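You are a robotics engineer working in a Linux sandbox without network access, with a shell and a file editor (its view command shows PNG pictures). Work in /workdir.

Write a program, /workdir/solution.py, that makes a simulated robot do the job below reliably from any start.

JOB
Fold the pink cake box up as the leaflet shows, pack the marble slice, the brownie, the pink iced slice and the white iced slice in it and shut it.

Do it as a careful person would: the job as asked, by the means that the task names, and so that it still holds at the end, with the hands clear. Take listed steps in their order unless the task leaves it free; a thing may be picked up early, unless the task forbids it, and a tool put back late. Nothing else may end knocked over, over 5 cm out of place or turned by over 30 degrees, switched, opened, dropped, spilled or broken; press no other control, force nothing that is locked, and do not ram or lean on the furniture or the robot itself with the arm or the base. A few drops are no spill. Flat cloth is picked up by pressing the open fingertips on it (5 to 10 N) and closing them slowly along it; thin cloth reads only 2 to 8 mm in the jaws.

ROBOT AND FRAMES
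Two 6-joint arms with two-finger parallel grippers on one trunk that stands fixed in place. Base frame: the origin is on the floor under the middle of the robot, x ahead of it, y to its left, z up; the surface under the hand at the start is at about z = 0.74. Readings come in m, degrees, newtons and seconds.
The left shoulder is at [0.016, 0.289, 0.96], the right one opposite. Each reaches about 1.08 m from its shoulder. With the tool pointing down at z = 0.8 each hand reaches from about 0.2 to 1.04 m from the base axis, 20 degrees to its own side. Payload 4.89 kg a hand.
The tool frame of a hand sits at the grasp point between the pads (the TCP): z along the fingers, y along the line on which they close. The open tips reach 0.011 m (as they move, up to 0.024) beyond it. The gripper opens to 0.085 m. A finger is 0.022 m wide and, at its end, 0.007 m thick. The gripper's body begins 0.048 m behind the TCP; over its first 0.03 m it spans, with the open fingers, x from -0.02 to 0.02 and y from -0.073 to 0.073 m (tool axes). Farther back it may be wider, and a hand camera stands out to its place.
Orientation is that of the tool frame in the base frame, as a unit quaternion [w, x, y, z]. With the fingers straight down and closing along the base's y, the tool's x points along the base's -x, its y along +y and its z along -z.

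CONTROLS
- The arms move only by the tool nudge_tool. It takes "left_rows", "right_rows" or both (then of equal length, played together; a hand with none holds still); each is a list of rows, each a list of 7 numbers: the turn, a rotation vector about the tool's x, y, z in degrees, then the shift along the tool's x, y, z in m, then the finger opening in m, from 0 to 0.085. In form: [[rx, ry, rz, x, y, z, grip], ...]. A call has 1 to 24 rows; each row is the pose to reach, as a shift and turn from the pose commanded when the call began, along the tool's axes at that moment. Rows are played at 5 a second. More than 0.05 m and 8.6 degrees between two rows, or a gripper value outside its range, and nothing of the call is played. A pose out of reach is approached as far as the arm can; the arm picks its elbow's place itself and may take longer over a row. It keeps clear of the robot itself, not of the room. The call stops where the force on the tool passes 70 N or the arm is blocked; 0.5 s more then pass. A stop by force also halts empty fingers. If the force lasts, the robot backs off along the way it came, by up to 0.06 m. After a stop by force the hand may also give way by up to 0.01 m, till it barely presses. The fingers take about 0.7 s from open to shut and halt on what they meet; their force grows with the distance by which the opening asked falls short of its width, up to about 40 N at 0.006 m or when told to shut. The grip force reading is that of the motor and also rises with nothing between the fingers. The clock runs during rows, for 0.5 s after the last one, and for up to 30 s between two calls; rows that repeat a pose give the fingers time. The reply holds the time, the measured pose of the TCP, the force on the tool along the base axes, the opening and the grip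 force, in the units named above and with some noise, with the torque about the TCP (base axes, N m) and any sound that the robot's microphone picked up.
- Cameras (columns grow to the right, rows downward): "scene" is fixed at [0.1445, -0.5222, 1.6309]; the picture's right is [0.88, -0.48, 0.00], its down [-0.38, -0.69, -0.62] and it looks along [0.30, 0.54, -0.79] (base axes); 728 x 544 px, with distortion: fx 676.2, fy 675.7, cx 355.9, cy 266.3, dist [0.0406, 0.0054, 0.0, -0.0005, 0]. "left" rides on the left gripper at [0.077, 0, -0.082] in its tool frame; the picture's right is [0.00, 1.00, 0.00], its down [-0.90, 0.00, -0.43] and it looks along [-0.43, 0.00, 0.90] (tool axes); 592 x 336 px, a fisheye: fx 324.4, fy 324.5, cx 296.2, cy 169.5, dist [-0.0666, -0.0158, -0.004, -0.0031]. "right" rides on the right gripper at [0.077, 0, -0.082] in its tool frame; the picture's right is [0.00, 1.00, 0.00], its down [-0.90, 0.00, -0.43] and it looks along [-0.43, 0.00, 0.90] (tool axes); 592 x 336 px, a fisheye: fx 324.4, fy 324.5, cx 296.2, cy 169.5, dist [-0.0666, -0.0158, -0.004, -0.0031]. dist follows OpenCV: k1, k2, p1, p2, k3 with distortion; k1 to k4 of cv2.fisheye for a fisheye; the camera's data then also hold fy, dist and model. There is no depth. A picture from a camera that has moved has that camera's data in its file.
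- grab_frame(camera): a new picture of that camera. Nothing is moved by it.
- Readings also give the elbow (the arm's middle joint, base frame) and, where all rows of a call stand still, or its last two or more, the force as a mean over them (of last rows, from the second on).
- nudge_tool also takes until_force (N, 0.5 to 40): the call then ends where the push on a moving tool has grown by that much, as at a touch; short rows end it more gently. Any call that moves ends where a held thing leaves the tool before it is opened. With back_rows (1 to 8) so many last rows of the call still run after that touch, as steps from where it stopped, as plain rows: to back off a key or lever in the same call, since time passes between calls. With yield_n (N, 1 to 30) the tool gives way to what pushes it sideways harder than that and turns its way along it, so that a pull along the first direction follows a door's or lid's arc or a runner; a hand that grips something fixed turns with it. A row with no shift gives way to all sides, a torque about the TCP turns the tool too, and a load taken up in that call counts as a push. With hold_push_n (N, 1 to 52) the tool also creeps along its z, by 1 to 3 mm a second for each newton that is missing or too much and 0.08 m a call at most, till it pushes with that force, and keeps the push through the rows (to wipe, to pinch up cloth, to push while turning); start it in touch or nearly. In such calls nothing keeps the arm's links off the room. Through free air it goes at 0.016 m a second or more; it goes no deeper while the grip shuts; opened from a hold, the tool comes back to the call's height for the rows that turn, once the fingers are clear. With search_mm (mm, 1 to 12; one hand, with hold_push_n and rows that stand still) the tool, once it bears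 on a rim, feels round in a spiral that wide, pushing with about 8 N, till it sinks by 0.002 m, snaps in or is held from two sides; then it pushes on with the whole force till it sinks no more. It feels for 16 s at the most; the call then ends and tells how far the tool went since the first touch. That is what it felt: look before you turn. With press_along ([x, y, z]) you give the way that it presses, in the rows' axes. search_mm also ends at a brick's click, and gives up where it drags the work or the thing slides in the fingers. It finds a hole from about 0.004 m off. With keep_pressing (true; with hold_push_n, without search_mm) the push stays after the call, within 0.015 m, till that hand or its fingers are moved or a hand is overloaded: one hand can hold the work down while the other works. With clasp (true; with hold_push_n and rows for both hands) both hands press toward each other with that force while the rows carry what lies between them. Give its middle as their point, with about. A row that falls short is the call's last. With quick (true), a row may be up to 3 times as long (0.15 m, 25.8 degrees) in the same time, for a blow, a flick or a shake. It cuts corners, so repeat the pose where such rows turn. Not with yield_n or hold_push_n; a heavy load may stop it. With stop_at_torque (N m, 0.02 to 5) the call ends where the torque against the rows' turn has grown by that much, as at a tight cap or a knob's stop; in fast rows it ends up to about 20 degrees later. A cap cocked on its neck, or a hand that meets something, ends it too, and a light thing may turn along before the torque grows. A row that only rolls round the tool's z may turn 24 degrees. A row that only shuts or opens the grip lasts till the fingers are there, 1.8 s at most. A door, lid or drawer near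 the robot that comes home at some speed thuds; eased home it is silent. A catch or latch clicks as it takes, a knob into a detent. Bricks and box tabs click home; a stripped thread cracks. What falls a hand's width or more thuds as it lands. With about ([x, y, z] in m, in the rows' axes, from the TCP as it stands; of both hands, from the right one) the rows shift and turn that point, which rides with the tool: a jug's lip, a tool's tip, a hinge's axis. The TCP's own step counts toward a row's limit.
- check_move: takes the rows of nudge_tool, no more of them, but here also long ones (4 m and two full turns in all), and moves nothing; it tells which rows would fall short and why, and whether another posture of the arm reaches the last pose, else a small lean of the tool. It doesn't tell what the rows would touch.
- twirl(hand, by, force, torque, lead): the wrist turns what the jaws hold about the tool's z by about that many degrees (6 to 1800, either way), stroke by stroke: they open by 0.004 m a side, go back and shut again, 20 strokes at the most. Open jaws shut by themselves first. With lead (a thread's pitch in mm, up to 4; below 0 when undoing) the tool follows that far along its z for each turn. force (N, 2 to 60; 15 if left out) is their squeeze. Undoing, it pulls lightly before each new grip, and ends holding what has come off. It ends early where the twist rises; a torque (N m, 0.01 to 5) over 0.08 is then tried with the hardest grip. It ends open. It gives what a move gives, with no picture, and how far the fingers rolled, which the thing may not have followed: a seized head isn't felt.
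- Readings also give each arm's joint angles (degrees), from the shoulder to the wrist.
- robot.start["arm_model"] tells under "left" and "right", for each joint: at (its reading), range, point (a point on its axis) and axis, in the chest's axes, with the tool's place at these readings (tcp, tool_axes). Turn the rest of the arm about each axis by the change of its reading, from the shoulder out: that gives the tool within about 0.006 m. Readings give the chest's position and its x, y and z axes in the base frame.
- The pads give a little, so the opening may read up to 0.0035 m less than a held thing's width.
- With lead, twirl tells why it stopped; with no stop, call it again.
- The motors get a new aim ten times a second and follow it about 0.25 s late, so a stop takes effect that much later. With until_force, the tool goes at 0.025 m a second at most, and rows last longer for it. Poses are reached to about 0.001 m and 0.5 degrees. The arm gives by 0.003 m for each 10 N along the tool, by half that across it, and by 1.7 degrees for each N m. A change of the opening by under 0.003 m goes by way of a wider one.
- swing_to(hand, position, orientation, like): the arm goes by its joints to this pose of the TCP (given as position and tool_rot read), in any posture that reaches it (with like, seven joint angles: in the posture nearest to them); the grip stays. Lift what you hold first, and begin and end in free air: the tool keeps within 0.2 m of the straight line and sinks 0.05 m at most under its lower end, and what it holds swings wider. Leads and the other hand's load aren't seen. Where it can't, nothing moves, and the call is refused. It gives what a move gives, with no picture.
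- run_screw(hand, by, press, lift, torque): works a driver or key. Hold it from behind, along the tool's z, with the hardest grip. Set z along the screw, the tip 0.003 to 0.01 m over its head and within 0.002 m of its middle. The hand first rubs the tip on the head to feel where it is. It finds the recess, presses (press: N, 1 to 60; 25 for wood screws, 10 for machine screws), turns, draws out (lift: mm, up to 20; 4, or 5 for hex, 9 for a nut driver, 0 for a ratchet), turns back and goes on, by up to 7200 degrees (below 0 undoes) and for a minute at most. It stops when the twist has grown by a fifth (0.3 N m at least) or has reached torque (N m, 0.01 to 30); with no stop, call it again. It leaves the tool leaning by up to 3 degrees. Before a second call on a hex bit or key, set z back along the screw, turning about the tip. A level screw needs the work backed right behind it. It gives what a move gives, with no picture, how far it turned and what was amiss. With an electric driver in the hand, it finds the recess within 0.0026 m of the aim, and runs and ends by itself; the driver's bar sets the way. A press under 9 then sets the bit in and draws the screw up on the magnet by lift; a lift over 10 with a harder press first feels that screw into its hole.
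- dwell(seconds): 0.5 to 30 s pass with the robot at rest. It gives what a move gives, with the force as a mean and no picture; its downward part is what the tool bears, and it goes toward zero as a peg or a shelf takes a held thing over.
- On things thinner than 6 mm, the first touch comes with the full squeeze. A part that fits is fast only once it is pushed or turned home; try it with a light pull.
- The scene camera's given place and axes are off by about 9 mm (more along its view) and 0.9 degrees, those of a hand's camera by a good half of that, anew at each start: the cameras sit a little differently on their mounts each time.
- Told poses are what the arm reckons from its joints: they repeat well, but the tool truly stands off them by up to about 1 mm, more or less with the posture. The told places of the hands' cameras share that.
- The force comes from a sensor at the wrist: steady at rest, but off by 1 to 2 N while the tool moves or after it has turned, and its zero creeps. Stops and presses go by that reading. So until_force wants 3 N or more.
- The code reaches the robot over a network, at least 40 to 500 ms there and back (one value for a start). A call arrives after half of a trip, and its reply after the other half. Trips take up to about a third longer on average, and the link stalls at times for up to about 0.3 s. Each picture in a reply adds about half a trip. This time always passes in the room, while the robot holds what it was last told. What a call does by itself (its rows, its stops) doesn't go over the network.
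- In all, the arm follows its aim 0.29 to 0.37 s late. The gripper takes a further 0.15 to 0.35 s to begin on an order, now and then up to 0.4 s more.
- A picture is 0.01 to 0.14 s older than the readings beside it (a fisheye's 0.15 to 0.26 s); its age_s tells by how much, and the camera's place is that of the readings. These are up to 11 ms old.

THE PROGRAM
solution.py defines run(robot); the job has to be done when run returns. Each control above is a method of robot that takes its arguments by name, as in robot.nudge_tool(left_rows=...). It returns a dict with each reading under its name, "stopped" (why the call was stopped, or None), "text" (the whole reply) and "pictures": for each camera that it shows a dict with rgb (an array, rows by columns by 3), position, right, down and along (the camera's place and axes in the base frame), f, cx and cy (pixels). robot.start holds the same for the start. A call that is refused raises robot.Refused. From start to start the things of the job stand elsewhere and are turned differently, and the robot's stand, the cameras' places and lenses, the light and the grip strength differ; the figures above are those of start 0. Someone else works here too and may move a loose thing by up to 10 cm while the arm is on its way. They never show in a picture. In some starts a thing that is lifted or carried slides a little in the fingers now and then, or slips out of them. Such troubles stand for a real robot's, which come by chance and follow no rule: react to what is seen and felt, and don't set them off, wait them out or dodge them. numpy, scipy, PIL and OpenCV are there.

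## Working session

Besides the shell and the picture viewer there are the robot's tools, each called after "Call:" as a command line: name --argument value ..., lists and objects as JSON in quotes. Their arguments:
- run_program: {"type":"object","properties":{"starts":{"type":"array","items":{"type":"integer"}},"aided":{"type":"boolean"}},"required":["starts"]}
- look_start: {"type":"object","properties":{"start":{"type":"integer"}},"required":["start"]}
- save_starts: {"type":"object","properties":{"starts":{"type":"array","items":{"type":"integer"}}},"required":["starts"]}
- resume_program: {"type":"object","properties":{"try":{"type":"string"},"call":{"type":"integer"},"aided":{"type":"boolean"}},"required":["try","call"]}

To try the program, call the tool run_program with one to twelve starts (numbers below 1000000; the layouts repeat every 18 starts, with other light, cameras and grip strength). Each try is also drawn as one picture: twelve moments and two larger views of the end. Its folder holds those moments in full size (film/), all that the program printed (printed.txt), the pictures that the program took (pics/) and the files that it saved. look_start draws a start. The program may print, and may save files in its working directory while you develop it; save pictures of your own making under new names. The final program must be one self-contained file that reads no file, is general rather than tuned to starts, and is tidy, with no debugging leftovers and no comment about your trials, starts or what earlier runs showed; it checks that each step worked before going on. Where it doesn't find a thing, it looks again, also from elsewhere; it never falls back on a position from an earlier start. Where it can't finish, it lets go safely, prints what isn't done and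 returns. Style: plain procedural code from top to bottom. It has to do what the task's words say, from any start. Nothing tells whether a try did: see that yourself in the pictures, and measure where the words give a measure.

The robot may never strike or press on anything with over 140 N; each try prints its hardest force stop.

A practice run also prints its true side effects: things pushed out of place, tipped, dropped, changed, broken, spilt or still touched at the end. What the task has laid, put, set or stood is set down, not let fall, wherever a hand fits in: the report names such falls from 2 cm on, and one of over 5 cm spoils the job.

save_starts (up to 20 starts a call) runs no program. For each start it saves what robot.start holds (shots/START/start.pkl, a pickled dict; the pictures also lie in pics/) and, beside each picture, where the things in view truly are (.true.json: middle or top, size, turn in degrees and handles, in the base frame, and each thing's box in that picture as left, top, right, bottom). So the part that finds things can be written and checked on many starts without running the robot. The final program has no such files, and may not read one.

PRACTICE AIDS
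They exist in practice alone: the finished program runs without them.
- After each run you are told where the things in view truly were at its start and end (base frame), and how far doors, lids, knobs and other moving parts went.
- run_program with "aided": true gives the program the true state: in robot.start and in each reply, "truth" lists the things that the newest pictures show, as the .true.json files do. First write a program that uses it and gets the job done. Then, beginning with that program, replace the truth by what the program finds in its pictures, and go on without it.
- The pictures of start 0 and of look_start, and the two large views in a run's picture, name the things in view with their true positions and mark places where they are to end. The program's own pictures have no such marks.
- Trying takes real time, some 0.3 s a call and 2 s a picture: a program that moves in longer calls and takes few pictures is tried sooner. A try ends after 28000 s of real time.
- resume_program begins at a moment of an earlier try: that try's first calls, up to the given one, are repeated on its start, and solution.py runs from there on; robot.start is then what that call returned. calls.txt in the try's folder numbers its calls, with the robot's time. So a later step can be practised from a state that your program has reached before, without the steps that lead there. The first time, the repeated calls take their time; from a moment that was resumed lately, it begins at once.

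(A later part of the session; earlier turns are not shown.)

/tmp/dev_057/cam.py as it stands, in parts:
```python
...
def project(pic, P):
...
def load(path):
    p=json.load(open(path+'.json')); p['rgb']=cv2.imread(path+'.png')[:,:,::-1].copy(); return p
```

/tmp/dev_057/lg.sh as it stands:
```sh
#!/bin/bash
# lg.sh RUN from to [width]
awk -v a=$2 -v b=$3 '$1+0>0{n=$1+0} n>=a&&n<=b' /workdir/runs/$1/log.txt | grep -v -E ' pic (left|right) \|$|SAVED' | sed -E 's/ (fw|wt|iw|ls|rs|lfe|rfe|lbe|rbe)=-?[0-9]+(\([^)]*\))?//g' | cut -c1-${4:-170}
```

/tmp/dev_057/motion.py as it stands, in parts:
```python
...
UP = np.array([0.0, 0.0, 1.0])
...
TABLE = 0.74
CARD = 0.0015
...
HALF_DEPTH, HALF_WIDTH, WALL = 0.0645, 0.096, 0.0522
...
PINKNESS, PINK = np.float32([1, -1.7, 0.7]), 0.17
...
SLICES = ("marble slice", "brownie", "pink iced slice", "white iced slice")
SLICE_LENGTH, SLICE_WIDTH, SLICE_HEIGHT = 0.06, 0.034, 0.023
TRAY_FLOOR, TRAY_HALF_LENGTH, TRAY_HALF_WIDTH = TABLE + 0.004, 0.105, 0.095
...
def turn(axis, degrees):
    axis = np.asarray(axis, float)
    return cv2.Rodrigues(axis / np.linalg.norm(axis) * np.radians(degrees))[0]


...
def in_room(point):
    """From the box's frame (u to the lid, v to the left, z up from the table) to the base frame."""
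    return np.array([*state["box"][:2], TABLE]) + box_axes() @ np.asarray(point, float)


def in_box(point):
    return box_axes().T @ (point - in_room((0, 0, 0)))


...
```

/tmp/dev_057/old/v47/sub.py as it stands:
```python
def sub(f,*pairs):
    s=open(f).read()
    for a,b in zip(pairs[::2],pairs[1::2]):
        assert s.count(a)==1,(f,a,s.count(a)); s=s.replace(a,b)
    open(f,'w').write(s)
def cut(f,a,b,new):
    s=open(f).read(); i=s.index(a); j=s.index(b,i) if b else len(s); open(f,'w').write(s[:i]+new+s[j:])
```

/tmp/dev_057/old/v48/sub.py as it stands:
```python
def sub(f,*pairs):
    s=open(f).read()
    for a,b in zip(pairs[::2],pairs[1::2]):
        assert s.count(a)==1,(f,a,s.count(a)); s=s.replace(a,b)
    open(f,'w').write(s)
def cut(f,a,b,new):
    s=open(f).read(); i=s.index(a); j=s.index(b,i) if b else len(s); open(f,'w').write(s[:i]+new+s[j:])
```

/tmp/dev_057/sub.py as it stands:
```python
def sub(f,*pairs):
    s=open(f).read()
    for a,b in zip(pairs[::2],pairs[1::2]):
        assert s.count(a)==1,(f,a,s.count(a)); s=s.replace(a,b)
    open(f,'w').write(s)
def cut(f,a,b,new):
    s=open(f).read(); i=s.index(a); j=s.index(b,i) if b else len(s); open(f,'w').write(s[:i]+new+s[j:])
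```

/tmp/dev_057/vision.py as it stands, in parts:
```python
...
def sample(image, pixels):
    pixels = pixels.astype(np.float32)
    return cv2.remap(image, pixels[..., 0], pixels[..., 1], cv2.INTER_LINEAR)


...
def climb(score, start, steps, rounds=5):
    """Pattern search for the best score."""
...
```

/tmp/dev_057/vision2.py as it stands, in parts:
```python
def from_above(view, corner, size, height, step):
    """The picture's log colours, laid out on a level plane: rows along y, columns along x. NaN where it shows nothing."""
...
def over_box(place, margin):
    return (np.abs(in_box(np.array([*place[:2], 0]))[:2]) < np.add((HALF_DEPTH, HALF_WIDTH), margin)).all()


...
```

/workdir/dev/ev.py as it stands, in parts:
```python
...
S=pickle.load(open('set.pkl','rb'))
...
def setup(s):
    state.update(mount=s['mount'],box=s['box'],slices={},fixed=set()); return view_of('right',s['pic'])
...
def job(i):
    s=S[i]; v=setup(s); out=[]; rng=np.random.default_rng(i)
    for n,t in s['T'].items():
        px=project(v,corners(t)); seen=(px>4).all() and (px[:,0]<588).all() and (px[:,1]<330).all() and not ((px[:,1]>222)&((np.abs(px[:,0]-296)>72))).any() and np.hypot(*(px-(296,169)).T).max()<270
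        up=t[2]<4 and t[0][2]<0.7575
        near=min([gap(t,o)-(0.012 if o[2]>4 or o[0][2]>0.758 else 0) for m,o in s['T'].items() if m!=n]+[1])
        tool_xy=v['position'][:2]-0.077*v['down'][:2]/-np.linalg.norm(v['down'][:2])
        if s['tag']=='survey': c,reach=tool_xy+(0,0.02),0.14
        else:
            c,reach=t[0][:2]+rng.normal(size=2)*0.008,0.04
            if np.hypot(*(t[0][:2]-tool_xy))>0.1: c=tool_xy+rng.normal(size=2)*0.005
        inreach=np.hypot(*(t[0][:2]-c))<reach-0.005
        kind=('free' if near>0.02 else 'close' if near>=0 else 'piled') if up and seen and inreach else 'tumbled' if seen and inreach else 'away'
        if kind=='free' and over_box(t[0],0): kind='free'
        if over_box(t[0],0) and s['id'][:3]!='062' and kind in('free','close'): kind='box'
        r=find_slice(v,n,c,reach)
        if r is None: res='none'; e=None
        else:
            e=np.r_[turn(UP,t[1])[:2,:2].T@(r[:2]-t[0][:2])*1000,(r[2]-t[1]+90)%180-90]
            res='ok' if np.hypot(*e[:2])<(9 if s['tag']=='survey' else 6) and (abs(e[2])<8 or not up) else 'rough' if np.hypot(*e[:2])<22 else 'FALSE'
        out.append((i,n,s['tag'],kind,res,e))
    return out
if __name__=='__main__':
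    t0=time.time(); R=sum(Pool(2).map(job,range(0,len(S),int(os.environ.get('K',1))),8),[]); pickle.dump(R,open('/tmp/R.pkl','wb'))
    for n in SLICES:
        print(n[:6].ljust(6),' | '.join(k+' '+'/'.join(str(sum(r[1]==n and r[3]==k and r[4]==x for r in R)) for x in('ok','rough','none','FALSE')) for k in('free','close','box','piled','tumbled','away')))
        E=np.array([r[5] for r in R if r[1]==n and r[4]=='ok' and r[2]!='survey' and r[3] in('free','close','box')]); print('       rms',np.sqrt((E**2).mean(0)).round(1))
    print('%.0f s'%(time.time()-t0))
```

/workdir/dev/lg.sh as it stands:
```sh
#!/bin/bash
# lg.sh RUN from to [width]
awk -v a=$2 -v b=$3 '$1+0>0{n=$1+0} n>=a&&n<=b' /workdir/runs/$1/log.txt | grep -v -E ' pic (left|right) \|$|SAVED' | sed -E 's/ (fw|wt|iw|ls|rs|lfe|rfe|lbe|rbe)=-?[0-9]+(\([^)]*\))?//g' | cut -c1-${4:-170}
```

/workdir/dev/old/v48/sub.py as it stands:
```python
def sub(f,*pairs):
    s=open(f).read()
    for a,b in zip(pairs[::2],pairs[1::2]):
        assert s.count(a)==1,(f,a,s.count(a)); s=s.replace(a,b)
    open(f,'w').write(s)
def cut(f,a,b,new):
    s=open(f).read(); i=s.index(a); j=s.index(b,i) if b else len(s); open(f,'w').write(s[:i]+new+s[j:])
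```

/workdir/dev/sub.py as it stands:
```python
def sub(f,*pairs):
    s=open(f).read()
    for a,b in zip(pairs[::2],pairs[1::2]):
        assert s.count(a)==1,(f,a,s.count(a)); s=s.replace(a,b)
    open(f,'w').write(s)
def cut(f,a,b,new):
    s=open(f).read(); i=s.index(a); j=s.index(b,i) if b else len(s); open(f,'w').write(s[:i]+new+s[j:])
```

Call:
run_program --starts '[39,40]'

```text
start 39: the program ran to its end; ended at 609 s after 338 calls; force stops 0; side effects: none; picture: runs/063_start39/film.png
truly, at the start (base frame, m): pink cake box middle [0.478, 0.265, 0.741], turned -61.0 degrees; marble slice middle [0.571, -0.137, 0.755], turned 162.0 degrees; pink cake box inside top [0.479, 0.266, 0.742], turned -61.0 degrees; brownie middle [0.492, -0.111, 0.755], turned 162.0 degrees; pink iced slice middle [0.46, -0.206, 0.755], turned 162.0 degrees; white iced slice middle [0.54, -0.232, 0.755], turned 162.0 degrees; pink cake box lid flap middle [0.706, 0.391, 0.741], turned to -0.0 degrees (shut 90.0, open 0.0); pink cake box lid middle [0.634, 0.351, 0.741], turned to 0.0 degrees (shut 90.0, open 0.0); pink cake box right lid wing middle [0.69, 0.254, 0.741], turned to 0.0 degrees (shut 90.0, open 0.0); cake finger tray middle [0.516, -0.171, 0.745], turned 162.0 degrees; box leaflet middle [0.945, 0.286, 0.873], turned -91.0 degrees; pink cake box back wall middle [0.557, 0.309, 0.741], turned to -0.0 degrees (shut 90.0, open 0.0); pink cake box right back ear middle [0.615, 0.202, 0.741], turned to 0.0 degrees (shut 90.0, open 0.0); pink cake box left lid wing middle [0.583, 0.451, 0.741], turned to 0.0 degrees (shut 90.0, open 0.0); pink cake box left back ear middle [0.498, 0.415, 0.741], turned to 0.0 degrees (shut 90.0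, open 0.0); pink cake box right side middle [0.536, 0.158, 0.741], turned to -0.0 degrees (shut 90.0, open 0.0)
truly, at the end (base frame, m): pink cake box right lid wing middle [0.417, 0.069, 0.774], turned to 94.8 degrees (shut 90.0, open 0.0); pink cake box lid middle [0.422, 0.16, 0.793], turned to 92.1 degrees (shut 90.0, open 0.0); pink cake box left lid wing middle [0.42, 0.252, 0.774], turned to 92.5 degrees (shut 90.0, open 0.0); pink cake box right side middle [0.415, 0.064, 0.767], turned to 89.4 degrees (shut 90.0, open 0.0); pink cake box left side middle [0.418, 0.257, 0.767], turned to 89.4 degrees (shut 90.0, open 0.0); pink cake box back wall middle [0.482, 0.159, 0.767], turned to 87.7 degrees (shut 90.0, open 0.0); pink cake box wall top middle [0.354, 0.161, 0.793], turned to 84.2 degrees (shut 90.0, open 0.0); pink cake box lid flap middle [0.36, 0.161, 0.771], turned to 87.7 degrees (shut 90.0, open 0.0); pink cake box inner wall middle [0.357, 0.161, 0.768], turned to 95.0 degrees (shut 90.0, open 0.0); pink cake box front wall middle [0.352, 0.161, 0.767], turned to 89.5 degrees (shut 90.0, open 0.0); cake finger tray middle [0.516, -0.171, 0.745], turned 162.0 degrees
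truly, parts that move: pink cake box lid flap turns from 90 (shut) to 0 (open) degrees: -0 at the start, -0.1 to 123.7 on the way, 87.7 at the end; pink cake box lid turns from 90 (shut) to 0 (open) degrees: 0 at the start, -1.3 to 92.5 on the way, 92.1 at the end; pink cake box right lid wing turns from 90 (shut) to 0 (open) degrees: 0 at the start, 0 to 162.4 on the way, 94.8 at the end; pink cake box back wall turns from 90 (shut) to 0 (open) degrees: -0 at the start, -2.4 to 87.7 on the way, 87.7 at the end; pink cake box right back ear turns from 90 (shut) to 0 (open) degrees: 0 at the start, -10.5 to 156.8 on the way, 89.5 at the end; pink cake box left lid wing turns from 90 (shut) to 0 (open) degrees: 0 at the start, 0 to 158.8 on the way, 92.5 at the end; pink cake box left back ear turns from 90 (shut) to 0 (open) degrees: 0 at the start, -8.8 to 158.3 on the way, 89.5 at the end; pink cake box right side turns from 90 (shut) to 0 (open) degrees: -0 at the start, -0 to 142.9 on the way, 89.4 at the end

start 40: the program ran to its end; ended at 585 s after 317 calls; force stops 0; side effects: none; picture: runs/063_start40/film.png
truly, at the start (base frame, m): pink cake box middle [0.373, 0.196, 0.741], turned -64.0 degrees; marble slice middle [0.384, -0.076, 0.755], turned -91.0 degrees; pink cake box inside top [0.374, 0.196, 0.742], turned -64.0 degrees; brownie middle [0.383, -0.16, 0.755], turned -91.0 degrees; pink iced slice middle [0.483, -0.162, 0.755], turned -91.0 degrees; white iced slice middle [0.484, -0.078, 0.755], turned -91.0 degrees; pink cake box right lid wing middle [0.585, 0.174, 0.741], turned to 0.0 degrees (shut 90.0, open 0.0); pink cake box lid middle [0.533, 0.273, 0.741], turned to 0.0 degrees (shut 90.0, open 0.0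); pink cake box lid flap middle [0.607, 0.31, 0.741], turned to -0.0 degrees (shut 90.0, open 0.0); pink cake box back wall middle [0.454, 0.235, 0.741], turned to -0.0 degrees (shut 90.0, open 0.0); pink cake box right back ear middle [0.507, 0.125, 0.741], turned to 0.0 degrees (shut 90.0, open 0.0); box leaflet middle [0.851, 0.223, 0.873], turned -90.0 degrees; pink cake box left lid wing middle [0.487, 0.376, 0.741], turned to 0.0 degrees (shut 90.0, open 0.0); cake finger tray middle [0.433, -0.119, 0.745], turned -91.0 degrees; pink cake box right side middle [0.426, 0.086, 0.741], turned to -0.0 degrees (shut 90.0, open 0.0); pink cake box left back ear middle [0.4, 0.344, 0.741], turned to 0.0 degrees (shut 90.0, open 0.0)
truly, at the end (base frame, m): pink cake box right lid wing middle [0.428, 0.092, 0.774], turned to 93.8 degrees (shut 90.0, open 0.0); pink cake box lid middle [0.43, 0.184, 0.793], turned to 92.1 degrees (shut 90.0, open 0.0); pink cake box left lid wing middle [0.425, 0.275, 0.774], turned to 92.8 degrees (shut 90.0, open 0.0); pink cake box right side middle [0.426, 0.087, 0.767], turned to 89.4 degrees (shut 90.0, open 0.0); pink cake box left side middle [0.423, 0.28, 0.767], turned to 89.4 degrees (shut 90.0, open 0.0); pink cake box wall top middle [0.362, 0.183, 0.793], turned to 85.6 degrees (shut 90.0, open 0.0); pink cake box back wall middle [0.49, 0.185, 0.767], turned to 87.7 degrees (shut 90.0, open 0.0); pink cake box left front ear middle [0.361, 0.25, 0.767], turned to 89.6 degrees (shut 90.0, open 0.0); pink cake box lid flap middle [0.368, 0.183, 0.771], turned to 87.7 degrees (shut 90.0, open 0.0); pink cake box inner wall middle [0.365, 0.183, 0.768], turned to 93.6 degrees (shut 90.0, open 0.0); pink cake box front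 wall middle [0.36, 0.183, 0.767], turned to 89.5 degrees (shut 90.0, open 0.0); cake finger tray middle [0.433, -0.119, 0.745], turned -91.0 degrees; box leaflet middle [0.851, 0.223, 0.873], turned -90.0 degrees
truly, parts that move: pink cake box right lid wing turns from 90 (shut) to 0 (open) degrees: 0 at the start, 0 to 161.1 on the way, 93.8 at the end; pink cake box lid turns from 90 (shut) to 0 (open) degrees: 0 at the start, -0.9 to 92.4 on the way, 92.1 at the end; pink cake box lid flap turns from 90 (shut) to 0 (open) degrees: -0 at the start, -0.1 to 125.7 on the way, 87.7 at the end; pink cake box back wall turns from 90 (shut) to 0 (open) degrees: -0 at the start, -2.4 to 87.7 on the way, 87.7 at the end; pink cake box right back ear turns from 90 (shut) to 0 (open) degrees: 0 at the start, -5.9 to 156.1 on the way, 89.5 at the end; pink cake box left lid wing turns from 90 (shut) to 0 (open) degrees: 0 at the start, 0 to 159.4 on the way, 92.8 at the end; pink cake box right side turns from 90 (shut) to 0 (open) degrees: -0 at the start, -0 to 140.4 on the way, 89.4 at the end; pink cake box left back ear turns from 90 (shut) to 0 (open) degrees: 0 at the start, -9.5 to 156.5 on the way, 89.5 at the end
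```

View /workdir/runs/063_start39/film.png

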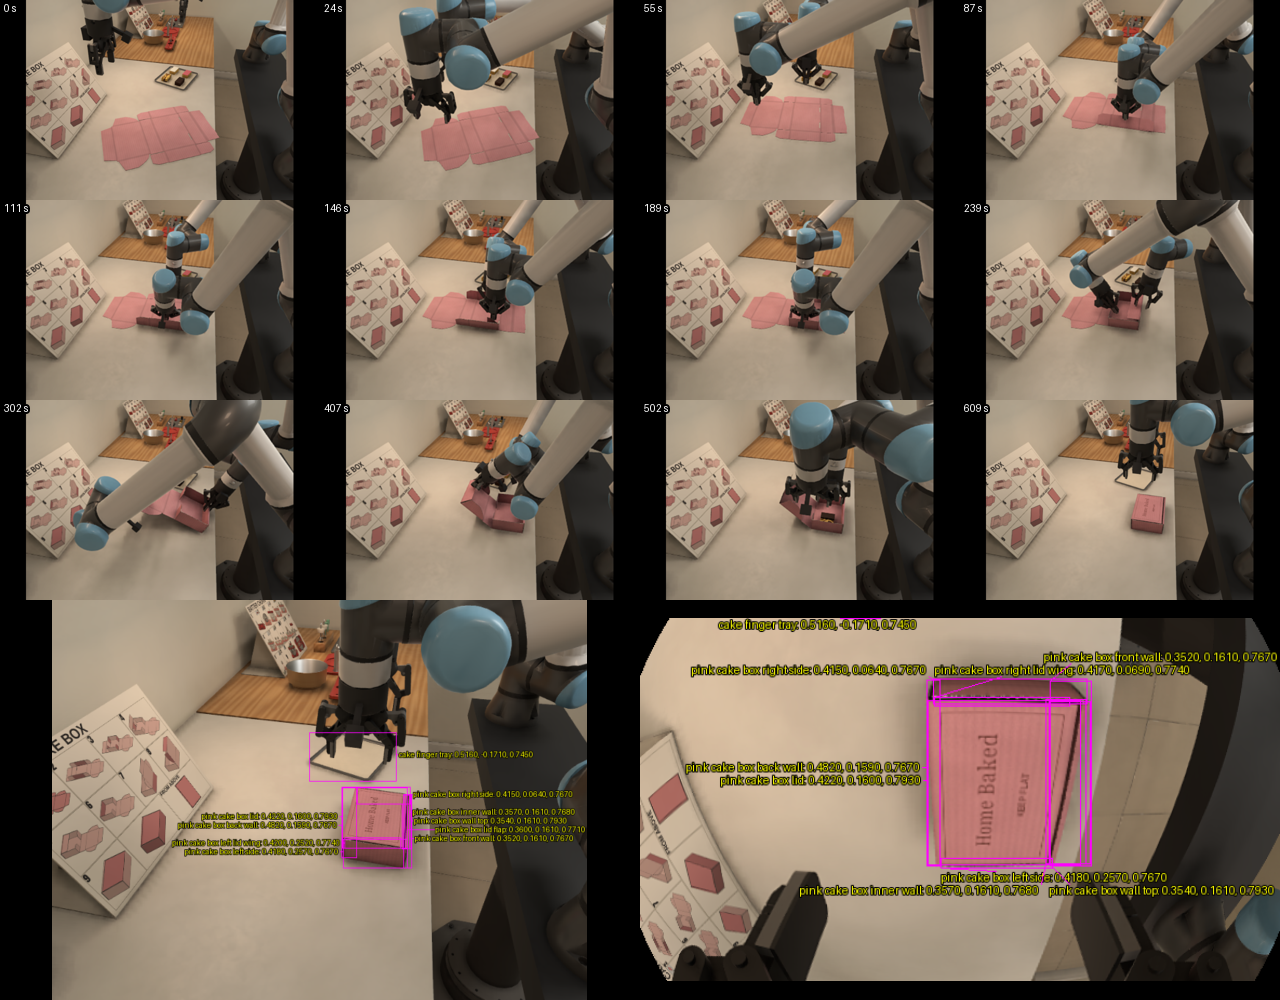

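```bash
cd /workdir/dev; cat > mont.py <<'E'
import sys
from ev import *
def crop(i,n,size=0.16,step=0.001,marks=()):
    s=S[i]; v=setup(s); t=s['T'][n]; c=t[0][:2]-size/2
    L=from_above(v,c,(size,size),TRAY_FLOOR+SLICE_HEIGHT,step); im=np.uint8(np.clip(np.nan_to_num(np.exp(L)-4),0,255))[:int(size/step),:int(size/step)].copy()
    for p,col in marks:
        q=(np.array([[-.03,-.017],[.03,-.017],[.03,.017],[-.03,.017]])@turn(UP,p[2])[:2,:2].T+p[:2]-c)/step
        cv2.polylines(im,[np.int32(np.round(q))],True,col,1)
    cv2.putText(im,f'{i}{n[0]} t{t[2]:.0f} z{(t[0][2]-TABLE)*1000:.0f}',(2,10),0,0.38,(0,0,255),1); return im
def sheet(ims,w=8,f='/tmp/m.png'):
    ims=ims+[ims[0]*0]*(-len(ims)%w); cv2.imwrite(f,np.vstack([np.hstack(ims[k:k+w]) for k in range(0,len(ims),w)])[...,::-1])
if __name__=='__main__':
    R=pickle.load(open('/tmp/R.pkl','rb'))
    L=[r for r in R if r[3] in('tumbled',) and r[2]=='hover']; print(len(L))
    sheet([crop(r[0],r[1]) for r in L[::max(1,len(L)//48)][:56]])
E
python3 mont.py
```

```text
257
```

View /tmp/m.png

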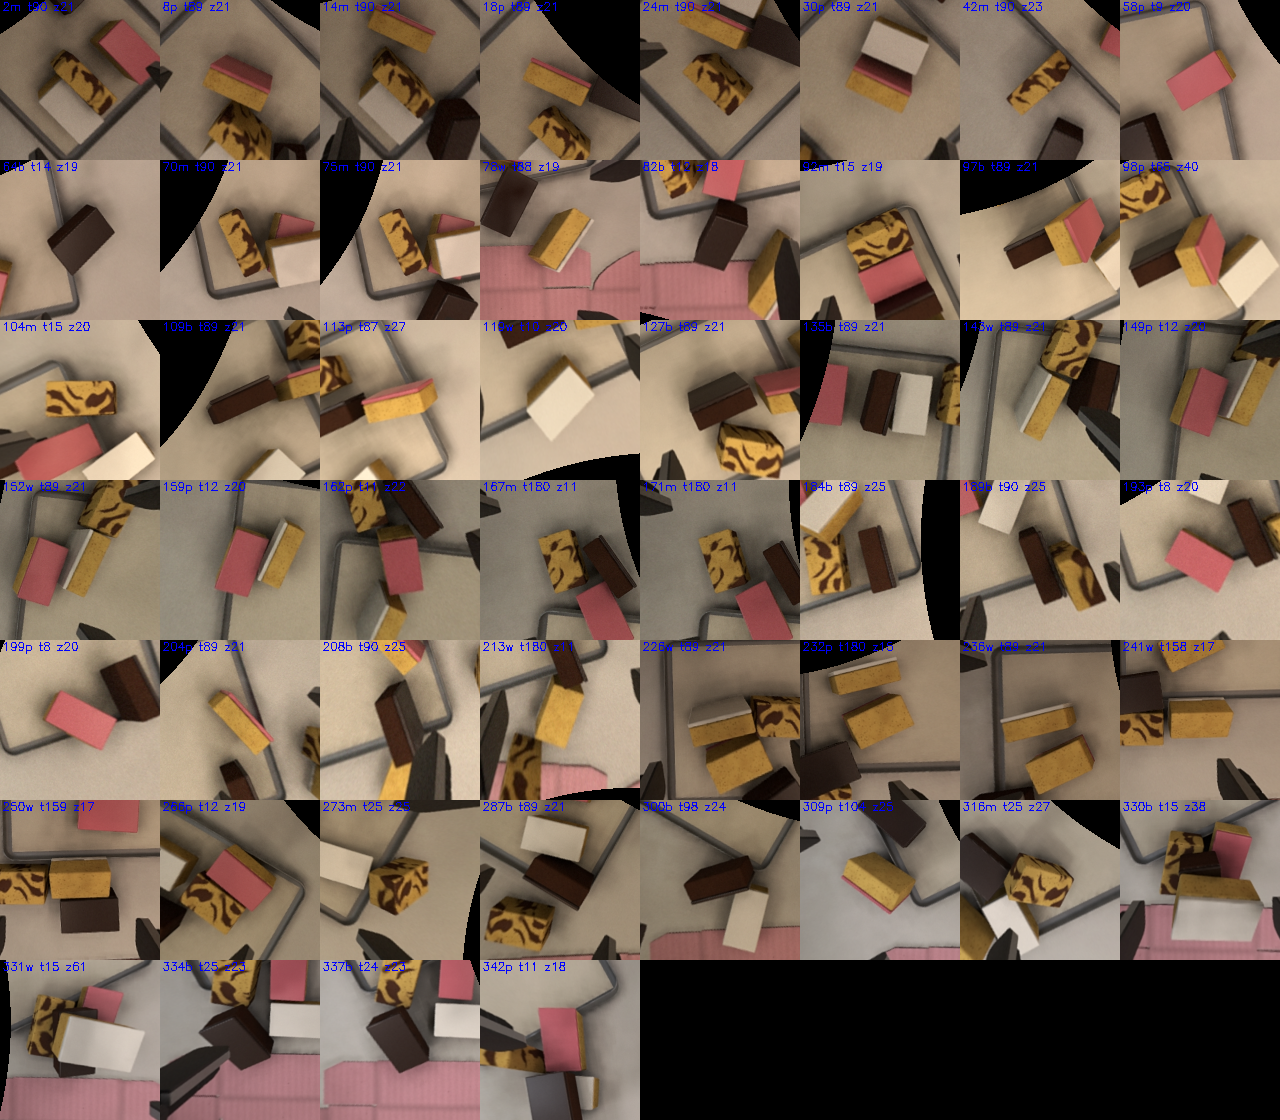

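```bash
cd /workdir/dev; cp /tmp/R.pkl /workdir/dev/R0.pkl; cat > st3.py <<'E'
from ev import *
R=pickle.load(open('R0.pkl','rb')); D={}
g=np.stack(np.meshgrid(np.linspace(-1,1,21),np.linspace(-1,1,11)),-1)
def add(k,x): D.setdefault(k,[]).append(x.reshape(-1,3))
for i,n,tag,kind,res,e in R:
    if kind not in('free','close','box','tumbled'): continue
    s=S[i]; v=setup(s); t=s['T'][n]
    L=np.log(cv2.GaussianBlur(v['rgb'].astype(np.float32),(0,0),1.0)+4); L=L-np.median(L[v['vote']<0],axis=0)
    def at(sx,sy,z,off=(0,0)):
        p=np.concatenate([t[0][:2]+(g*(sx,sy)+off)@turn(UP,t[1])[:2,:2].T,np.full((11,21,1),z)],-1); return sample(L,project(v,p))
    b='B' if over_box(t[0],0) and s['id'][:3]!='062' else ''
    if kind=='tumbled':
        if t[2]>170 and n!=SLICES[0]: add('under '+n[:2],at(.02,.009,t[0][2]+.0115))
        elif abs(t[2]-90)<4 and n!=SLICES[0]: add('side '+n[:2],at(.004,.004,t[0][2]+.017))
        continue
    x=at(.025,.012,t[0][2]+.0115).reshape(-1,3)
    if n==SLICES[0]:
        m=np.percentile(x[:,1],80); add('m.sponge'+b,x[x[:,1]>m-.2]); add('m.cocoa'+b,x[x[:,1]<m-.9])
    else: add(n[:5]+b,x)
    if kind=='free' and not b: add('ground',at(.02,.003,TRAY_FLOOR,(0,.035))); add('ground',at(.02,.003,TRAY_FLOOR,(0,-.035)))
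    if b and n==SLICES[0]:
        p=np.array([[in_room((u,w,0)) for u in np.linspace(-.04,.04,9)] for w in np.linspace(-.08,-.05,4)])
        if not over_box(s['T'][SLICES[3]][0],0) and not over_box(s['T'][SLICES[2]][0],0): add('card',sample(L,project(v,p)))
for k in sorted(D):
    x=np.concatenate(D[k]); f=lambda y:' '.join('%5.2f'%q for q in np.percentile(y,(2,15,50,85,98)))
    print(k.ljust(10),len(D[k]),'R',f(x[:,0]),'| G-B',f(x[:,1]-x[:,2]),'| R-G',f(x[:,0]-x[:,1]),'| pk',f(x@PINKNESS))
E
python3 st3.py
```

```text
brown      68 R -1.22 -1.06 -0.93 -0.73 -0.56 | G-B -0.13 -0.08 -0.01  0.04  0.06 | R-G -0.04  0.03  0.11  0.18  0.20 | pk  0.04  0.08  0.11  0.15  0.19
brownB     56 R -1.22 -1.13 -1.01 -0.90 -0.73 | G-B -0.06  0.00  0.04  0.07  0.09 | R-G  0.08  0.13  0.18  0.21  0.24 | pk  0.09  0.12  0.15  0.18  0.20
card       40 R  0.00  0.00  0.00  0.00  0.00 | G-B  0.00  0.00  0.00  0.00  0.00 | R-G  0.00  0.00  0.00  0.00  0.00 | pk  0.00  0.00  0.00  0.00  0.00
ground     422 R -0.62 -0.13 -0.04  0.04  0.24 | G-B -0.08  0.01  0.04  0.06  0.07 | R-G -0.03  0.01  0.02  0.04  0.24 | pk -0.04 -0.02 -0.01  0.01  0.25
m.cocoa    72 R -0.91 -0.83 -0.76 -0.66 -0.56 | G-B  0.22  0.26  0.37  0.52  0.63 | R-G  0.34  0.37  0.41  0.44  0.46 | pk -0.06  0.02  0.16  0.23  0.26
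m.cocoaB   72 R -1.04 -0.95 -0.85 -0.73 -0.63 | G-B  0.22  0.27  0.38  0.53  0.65 | R-G  0.33  0.37  0.41  0.45  0.47 | pk -0.08  0.02  0.15  0.24  0.27
m.sponge   72 R -0.06  0.02  0.11  0.18  0.23 | G-B  0.47  0.51  0.54  0.57  0.59 | R-G  0.14  0.15  0.17  0.18  0.20 | pk -0.25 -0.23 -0.21 -0.18 -0.15
m.spongeB  72 R -0.15 -0.06  0.05  0.14  0.23 | G-B  0.46  0.51  0.55  0.57  0.59 | R-G  0.15  0.17  0.19  0.21  0.22 | pk -0.24 -0.22 -0.19 -0.16 -0.14
pink       89 R -0.04  0.05  0.10  0.17  0.22 | G-B -0.18 -0.16 -0.15 -0.13 -0.11 | R-G  0.42  0.48  0.56  0.59  0.61 | pk  0.51  0.57  0.66  0.70  0.72
pink B     36 R  0.07  0.13  0.17  0.23  0.33 | G-B -0.21 -0.15 -0.13 -0.12 -0.11 | R-G  0.50  0.55  0.59  0.61  0.62 | pk  0.59  0.65  0.68  0.71  0.72
side br    80 R -1.47 -1.19 -1.09 -1.03 -0.98 | G-B  0.22  0.25  0.28  0.31  0.34 | R-G  0.39  0.41  0.43  0.45  0.48 | pk  0.18  0.21  0.23  0.26  0.30
side pi    32 R -0.05  0.04  0.08  0.12  0.16 | G-B  0.53  0.56  0.58  0.59  0.61 | R-G  0.14  0.15  0.16  0.18  0.21 | pk -0.26 -0.26 -0.24 -0.23 -0.16
side wh    26 R -0.00  0.06  0.09  0.16  0.22 | G-B  0.53  0.56  0.57  0.59  0.60 | R-G  0.14  0.15  0.16  0.17  0.19 | pk -0.26 -0.25 -0.24 -0.22 -0.21
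under br   6 R -1.17 -1.12 -1.05 -1.00 -0.96 | G-B  0.24  0.27  0.30  0.33  0.37 | R-G  0.39  0.42  0.44  0.46  0.48 | pk  0.16  0.20  0.23  0.26  0.29
under pi   18 R  0.03  0.07  0.11  0.16  0.24 | G-B  0.54  0.56  0.57  0.58  0.60 | R-G  0.13  0.15  0.16  0.17  0.19 | pk -0.26 -0.25 -0.24 -0.23 -0.21
under wh   7 R  0.08  0.11  0.14  0.17  0.20 | G-B  0.46  0.55  0.58  0.60  0.61 | R-G  0.07  0.15  0.16  0.18  0.19 | pk -0.27 -0.25 -0.24 -0.23 -0.22
white      104 R  0.10  0.17  0.23  0.28  0.35 | G-B -0.05 -0.04 -0.02 -0.00  0.00 | R-G -0.07 -0.03 -0.01 -0.00  0.01 | pk -0.05 -0.01  0.00  0.01  0.02
whiteB     18 R  0.13  0.19  0.25  0.30  0.37 | G-B -0.03 -0.01 -0.00  0.01  0.01 | R-G -0.04 -0.01  0.00  0.01  0.02 | pk -0.03 -0.01  0.00  0.01  0.02
```

```bash
cd /workdir/runs; for r in 054_* 056_* 057_*; do echo -n "$r: "; python3 - $r <<'E'
import sys,re
out=[];cur=[]
for l in open(sys.argv[1]+'/log.txt'):
    m=re.search(r'HELD(\[.*?\])',l)
    if m: cur.append(eval(m[1]))
    if 'SLICE' in l and cur:
        d=[b-a for a,b in zip(cur[0],cur[-1])]; out.append(str(d).replace(' ','') if max(map(abs,d))>1 else '.'); cur=[]
print(' '.join(out))
E
done; cd ../dev; ./lg.sh 057_start36 209 228 200
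```

```text
054_start18: . . . .
054_start19: . . . .
054_start21: . . [0,-1,13] .
054_start22: . . . .
054_start24: . . . .
054_start28: . . . .
056_start29: 
056_start30: [0,1,2] . . . . .
056_start31: [0,0,6] .
056_start32: . . . .
056_start33: . . [2,-1,0] [2,0,1]
056_start34: 
056_start35: [1,0,4] [-1,0,9] . .
057_start29: . . . .
057_start31: .
057_start34: . . . .
057_start36: . [0,1,2] . [0,0,3]
057_start37: . . . .
057_start38: . . . .
   MATCH 2 True [599,599] [0.4137,0.1401,0.1799] true at [2.3,0.9] bw=37(38) flap=70(70) lw=95(94) rw=95(94)
210 pack t419 L[49.0,240.3,250.4] g84.8 |
211 pack/hover_over t422 R[-20.5,-412.2,74.3] g84.8 |
212 pack/hover_over t423 |
   SLICE marble slice 0.04 [0.393,-0.277,46.0] err [-0.4,-2.1,1.0]
214 pack/pick_slice t425 R[-22.7,-417.1,39.7] g80.0 |
215 pack/pick_slice t427 R[-22.4,-417.2,10.7] g80.0 |
216 pack/pick_slice t430 R[-22.8,-417.1,10.9] g60.0/8N HELD[-1,-1,14] | ms=[-23,-416,16]/46/t0
217 pack/pick_slice t431 R[-22.8,-417.1,58.7] g60.0/7N HELD[-2,0,14] | ms=[-24,-416,63]/46/t0
218 place_slice/box_stayed pic left | ms=[-24,-416,64]/46/t0
   MATCH 1 True [316,316] [0.4137,0.1396,0.329] true at [2.3,1.4] 
219 pack/place_slice t434 R[3.3,-134.5,83.9] g60.0/7N HELD[0,0,14] | ms=[3,-134,89]/-0/t0
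220 pack/place_slice t436 R[2.9,64.8,84.2] g60.0/7N HELD[-1,0,14] | ms=[3,66,89]/-0/t0
   MATCH 1 True [242,242] [0.4137,0.1392,0.5135] true at [2.3,1.8] 
222 pack/place_slice t438 R[3.0,64.9,50.1] g60.0/7N HELD[-1,-1,14] | ms=[4,66,55]/-0/t0
223 place_slice/set_down t442 STOP(row 15 : the force on the tool changed by as much ) R[2.7,64.6,8.7] g60.0/6N HELD[-1,0,14] | ms=[3,66,13]/-0/t0
224 place_slice/set_down t444 R[2.8,64.6,10.1] g65.6 | ms=[4,66,13]/-0/t0
225 pack/place_slice t445 R[2.8,64.4,90.4] g65.6 |
226 pack/lies_in_box t447 R[3.1,94.7,119.5] g85.3 |
227 pack/lies_in_box t449 |
   SLICE marble slice 0.03 [0.414,0.206,4.0] err [-2.5,0.1,4.0]
```

```bash
cd /workdir/dev; cat > v3.py <<'E'


LIES = {"marble slice": ("marble", "marble"), "brownie": ("fudge", "cocoa"),
        "pink iced slice": ("pink icing", "sponge"), "white iced slice": ("white icing", "sponge")}


def from_above(view, image, corner, size, height, step):
    """An image of the view laid out on a level plane: rows along y, columns along x. NaN where it shows nothing."""
    x, y = np.meshgrid(*(np.arange(low, low + length, step) for low, length in zip(corner, size)))
    pixels = project(view, np.stack([x, y, np.full_like(x, height)], axis=-1))
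    plane = sample(image, pixels)
    plane[(pixels < 1).any(axis=-1) | (pixels > np.array(image.shape[1::-1]) - 2).any(axis=-1)] = np.nan
    return plane


def above(value, low, high):
    return np.clip((value - low) / (high - low), 0, 1)


def stuffs(view):
    """How much each pixel looks like each thing that the slices are made of (0 to 1), by its colour against the table's."""
    light = np.log(cv2.GaussianBlur(view["rgb"].astype(np.float32), (0, 0), 1) + 4)
    red, green, blue = np.moveaxis(light - np.median(light[view["vote"] < 0], axis=0), -1, 0)
    dark, yellow, ruddy = above(-red, 0.35, 0.6), green - blue, red - green
    return {"marble": above(yellow, 0.12, 0.24) * above(red - blue, 0.3, 0.5),
            "sponge": above(yellow, 0.25, 0.45) * above(-ruddy, -0.36, -0.26),
            "cocoa": dark * above(yellow, 0.1, 0.2) * above(ruddy, 0.2, 0.32),
            "fudge": dark * above(-yellow, -0.2, -0.1) * above(-ruddy, -0.36, -0.26),
            "pink icing": above(ruddy - 0.7 * yellow + red / 2, 0.42, 0.58) * above(-yellow, 0, 0.08),
            "white icing": above(blue - 2 * np.abs(ruddy), -0.08, 0.24)}


def over_box(place, margin):
    return (np.abs(in_box(np.array([*place[:2], 0]))[:2]) < np.add((HALF_DEPTH, HALF_WIDTH), margin)).all()


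def find_oblong(likeness, half, reach, plain):
    """Column, row and turn of the best oblong of this half size that stands out on all four sides, or None."""
    grid = np.stack(np.meshgrid(np.linspace(-1, 1, 13), np.linspace(-1, 1, 13)), axis=-1)
    rim = np.stack([grid[0], grid[-1], grid[:, 0], grid[:, -1]])

    def sides(pose, *margins):
        points = np.concatenate([rim * (half + margin) for margin in margins], axis=1)
        return sample(likeness, pose[:2] + points @ turn(UP, pose[2])[:2, :2].T).mean(axis=1)

    def score(pose):
        return sides(pose, -10, -7, -4, -2, -1).mean() - sides(pose, 1, 2, 4).mean()

    blobs = cv2.GaussianBlur(likeness, (0, 0), 10) - cv2.GaussianBlur(likeness, (0, 0), 24)
    blobs[np.hypot(*np.indices(blobs.shape) - (len(blobs) - 1) / 2) > reach] = -1
    best, found = 0.0, None
    for _ in range(6 if reach > 50 else 2):
        column, row = cv2.minMaxLoc(blobs)[3]
        cv2.circle(blobs, (column, row), 30, -1, -1)
        pose, value = max((climb(score, (column, row, degrees), (4, 4, 16), 6) for degrees in (0, 60, 120)), key=lambda fit: fit[1])
        inside = sides(pose, -11, -9, -7, -5, -3).mean()
        contrast = inside - np.minimum(sides(pose, 3, 5), sides(pose, 14)).max()
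        DBG.append((pose.round(0), round(inside, 2), round(contrast, 2), round(value, 2)))
        if inside > plain[0] and contrast > plain[1] and value > plain[2] and contrast + value > best:
            best, found = contrast + value, pose
    return found

DBG = []
def footprint(view, stuff, corner, size, floor, height):
    maps = stuffs(view)
    cake = np.max(list(maps.values()), axis=0)
    top, foot = (from_above(view, image, corner, size, floor + z, 0.001) for image, z in ((maps[stuff], height), (cake, 0.002)))
    return np.nan_to_num(top if "icing" in stuff else np.fmin(top, foot), nan=0.6)


def find_slice(view, name, near, reach):
    """Place and turn (x, y, degrees of its length) of a slice that lies within reach of near, or None."""
    corner, floor = np.asarray(near[:2]) - reach - 0.06, TABLE + CARD if over_box(near, 0) else TRAY_FLOOR
    icing, crumb = LIES[name]
    for lie, (stuff, width, height) in enumerate(((icing, SLICE_WIDTH, SLICE_HEIGHT), (crumb, 0.021, SLICE_WIDTH), (crumb, SLICE_WIDTH, SLICE_HEIGHT))):
        likeness = footprint(view, stuff, corner, [2 * reach + 0.12] * 2, floor, height)
        likeness = cv2.morphologyEx(likeness, cv2.MORPH_OPEN, cv2.getStructuringElement(cv2.MORPH_ELLIPSE, (11, 11)))
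        pose = find_oblong(likeness, np.array([SLICE_LENGTH, width]) * 500, reach * 1000, (0.5, 0.25, 0.25) if stuff == "white icing" else (0.85, 0.5, 0.5))
        if pose is not None:
            return np.array([*corner + pose[:2] / 1000, pose[2], lie])
E
python3 - <<'E'
import re
s=open('/workdir/dev/ev.py').read()
s=s.replace("out.append((i,n,s['tag'],kind,res,e))","out.append((i,n,s['tag'],kind,res,e,r,c,reach))")
s=s.replace("        r=find_slice(v,n,c,reach)","        if os.environ.get('N') and n[0] not in os.environ['N']: continue\n        r=find_slice(v,n,c,reach)")
s=s.replace("    for n in SLICES:\n        print","    for n in SLICES:\n        if os.environ.get('N') and n[0] not in os.environ['N']: continue\n        print")
open('/workdir/dev/ev.py','w').write(s)
E
V=v3.py K=2 python3 ev.py
```

```text
marble free 22/0/0/1 | close 19/1/0/0 | box 16/1/0/0 | piled 13/1/3/0 | tumbled 48/4/1/4 | away 21/4/92/19
       rms [1.  1.8 1. ]
browni free 22/0/3/0 | close 11/2/2/0 | box 5/0/9/0 | piled 6/1/4/0 | tumbled 27/4/34/0 | away 14/1/124/1
       rms [1.  1.5 0.5]
pink i free 40/0/2/0 | close 8/0/0/0 | box 10/0/0/0 | piled 7/0/8/0 | tumbled 37/2/16/3 | away 23/2/97/15
       rms [1.  1.3 0.6]
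white  free 39/0/0/0 | close 19/0/1/0 | box 5/0/0/0 | piled 26/0/1/0 | tumbled 25/5/3/6 | away 28/7/100/5
       rms [1.2 1.1 0.6]
145 s
```

```bash
cd /workdir/dev; cat > bad.py <<'E'
import sys
from ev import *
from mont import sheet
R=pickle.load(open('/tmp/R.pkl','rb'))
L=[r for r in R if eval(sys.argv[1],dict(n=r[1][0],tag=r[2],kind=r[3],res=r[4],i=r[0],e=r[5],r=r[6],np=np,t=S[r[0]]['T'][r[1]]))]; print(len(L)); ims=[]
for i,n,tag,kind,res,e,r,c,reach in L[::max(1,len(L)//16)][:16]:
    s=S[i]; v=setup(s); t=s['T'][n]; mid=r[:2] if res=='FALSE' else t[0][:2]; co=mid-0.08; fl=TABLE+CARD if over_box(c,0) else TRAY_FLOOR
    im=np.uint8(np.nan_to_num(from_above(v,v['rgb'].astype(np.float32),co,(.16,.16),fl+SLICE_HEIGHT,.001)))[:160,:160].copy()
    if r is not None: cv2.polylines(im,[np.int32((np.array([[-.03,-.017],[.03,-.017],[.03,.017],[-.03,.017]])@turn(UP,r[2])[:2,:2].T+r[:2]-co)*1000)],True,(0,255,0),1)
    cv2.putText(im,f'{i}{n[0]} {tag[0]} t{t[2]:.0f} z{(t[0][2]-TABLE)*1000:.0f} {"" if r is None else int(r[3])}',(2,10),0,0.4,(0,0,255),1)
    m=np.dstack([footprint(v,st,co,(.16,.16),fl,h)[:160,:160] for st,h in((LIES[n][0],.023),(LIES[n][1],.034),(LIES[n][1],.023))])
    ims+=[im,np.uint8(m*255)]
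    DBG.clear(); find_slice(v,n,c,reach)
    if len(sys.argv)>2: print(i,n[0],' '.join('%.2f/%.2f/%.2f'%d[1:] for d in DBG if np.hypot(*(d[0][:2]/1000+c-reach-.06-mid))<.015))
sheet(ims)
E
V=v3.py python3 bad.py "res=='none' and kind!='away' and n in 'bp' and kind!='piled'" 1
```

```text
66
8 p 
28 p 0.30/0.30/0.21 0.42/0.42/0.38
60 b 0.81/0.79/0.61 0.81/0.79/0.61
92 b 0.00/0.00/0.00 0.53/0.53/0.36 0.53/0.53/0.36
102 b 0.30/0.11/0.17 0.21/0.09/0.12 0.70/0.70/0.52 0.61/0.61/0.43 0.70/0.70/0.52 0.48/0.48/0.39 0.48/0.48/0.39
110 p 0.01/0.01/0.01
122 b 0.41/0.41/0.26 0.70/0.70/0.55 0.70/0.70/0.55 0.41/0.41/0.38 0.41/0.41/0.38
128 b 0.71/0.71/0.54 0.44/0.44/0.37 0.48/0.48/0.34
162 b 0.12/0.07/0.08 0.80/0.80/0.61 0.80/0.80/0.61 0.63/0.63/0.44 0.55/0.55/0.47
184 b 0.78/0.78/0.62 0.78/0.78/0.62 0.49/0.49/0.42 0.49/0.49/0.42
200 b 0.41/0.41/0.34 0.82/0.82/0.67 0.82/0.82/0.67 0.82/0.82/0.67 0.59/0.59/0.40 0.59/0.59/0.40 0.53/0.53/0.43
234 b 0.81/0.79/0.63 0.81/0.79/0.63
330 b 0.27/0.27/0.21
402 b 0.74/0.74/0.54 0.65/0.65/0.55
448 b 0.66/0.66/0.46 0.59/0.59/0.47
474 b 0.80/0.80/0.66 0.80/0.80/0.66
```

View /tmp/m.png

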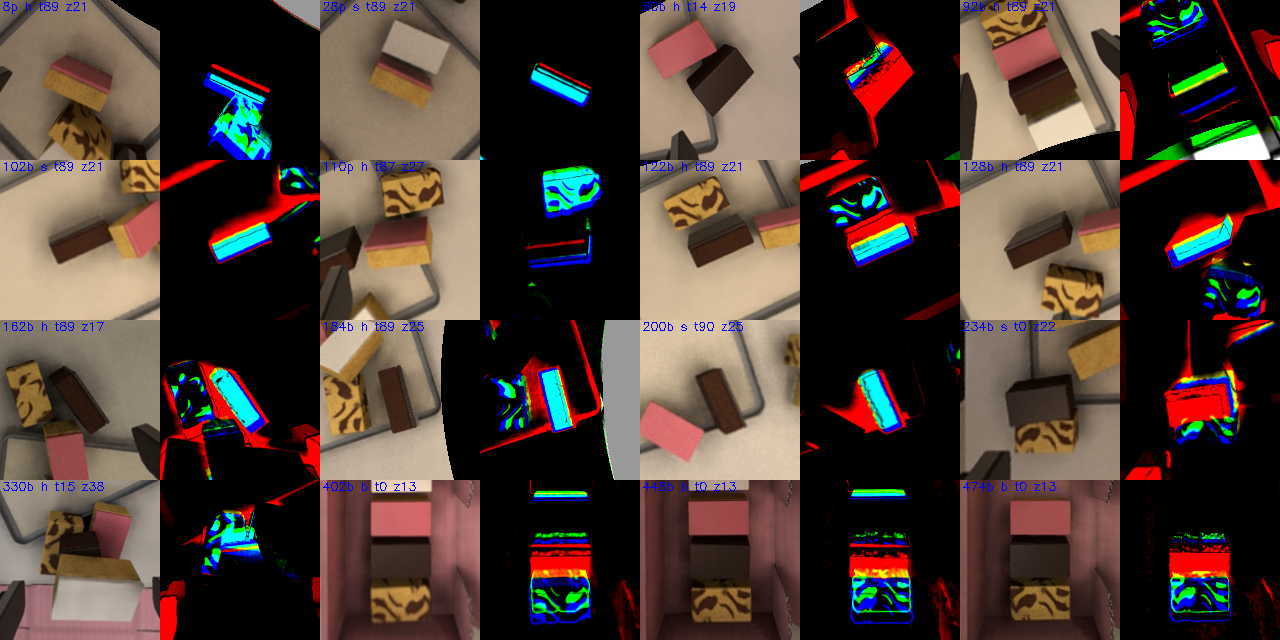

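```bash
cd /workdir/dev; python3 - <<'E'
from sub import *
sub('v3.py','''    cake = np.max(list(maps.values()), axis=0)
''','''    cake = cv2.morphologyEx(above(sum(maps.values()), 0, 0.6), cv2.MORPH_CLOSE, np.ones((11, 11)))
''','above(-red, 0.35, 0.6)','above(-red, 0.42, 0.66)','(crumb, 0.021, SLICE_WIDTH)','(crumb, 0.02, SLICE_WIDTH)','sides(pose, -11, -9, -7, -5, -3)','sides(pose, -10, -8, -6, -4)','(0.85, 0.5, 0.5)','(0.8, 0.5, 0.5)')
E
V=v3.py K=2 python3 ev.py; V=v3.py python3 bad.py "res=='none' and kind!='away'" 1
```

```text
marble free 22/0/0/1 | close 19/1/0/0 | box 16/1/0/0 | piled 13/1/3/0 | tumbled 42/9/1/5 | away 23/5/88/20
       rms [1.1 2.  1. ]
browni free 23/0/2/0 | close 15/0/0/0 | box 13/0/1/0 | piled 8/0/3/0 | tumbled 49/8/8/0 | away 29/1/109/1
       rms [1.1 1.2 0.8]
pink i free 40/0/2/0 | close 8/0/0/0 | box 10/0/0/0 | piled 9/0/4/2 | tumbled 39/4/9/6 | away 24/4/90/19
       rms [1.  1.3 0.6]
white  free 39/0/0/0 | close 19/0/1/0 | box 5/0/0/0 | piled 26/0/1/0 | tumbled 24/8/2/5 | away 27/9/93/11
       rms [1.2 1.1 0.6]
197 s
37
8 p 0.47/0.46/0.36 0.48/0.44/0.39
12 b 0.78/0.78/0.61 0.78/0.78/0.61
30 p 0.26/0.25/0.19
68 p 
74 b 0.48/0.47/0.36 0.30/0.30/0.24
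80 b 0.51/0.48/0.40 0.47/0.29/0.28
92 b 0.72/0.72/0.49 0.72/0.72/0.49
110 p 
128 p 0.47/0.47/0.39
150 w 0.55/0.52/0.45
208 p 0.37/0.37/0.24 0.37/0.37/0.24 0.51/0.51/0.39 0.48/0.48/0.42
246 m 1.00/0.39/0.58 0.98/0.49/0.53 1.00/0.39/0.58
254 m 1.00/0.43/0.72 1.00/0.43/0.72 0.95/0.49/0.49 0.95/0.49/0.49 1.00/0.43/0.72 1.00/0.43/0.72
326 b 
330 b 0.00/0.00/0.00
332 b 0.70/0.68/0.40 0.70/0.67/0.40 0.37/0.37/0.31
```

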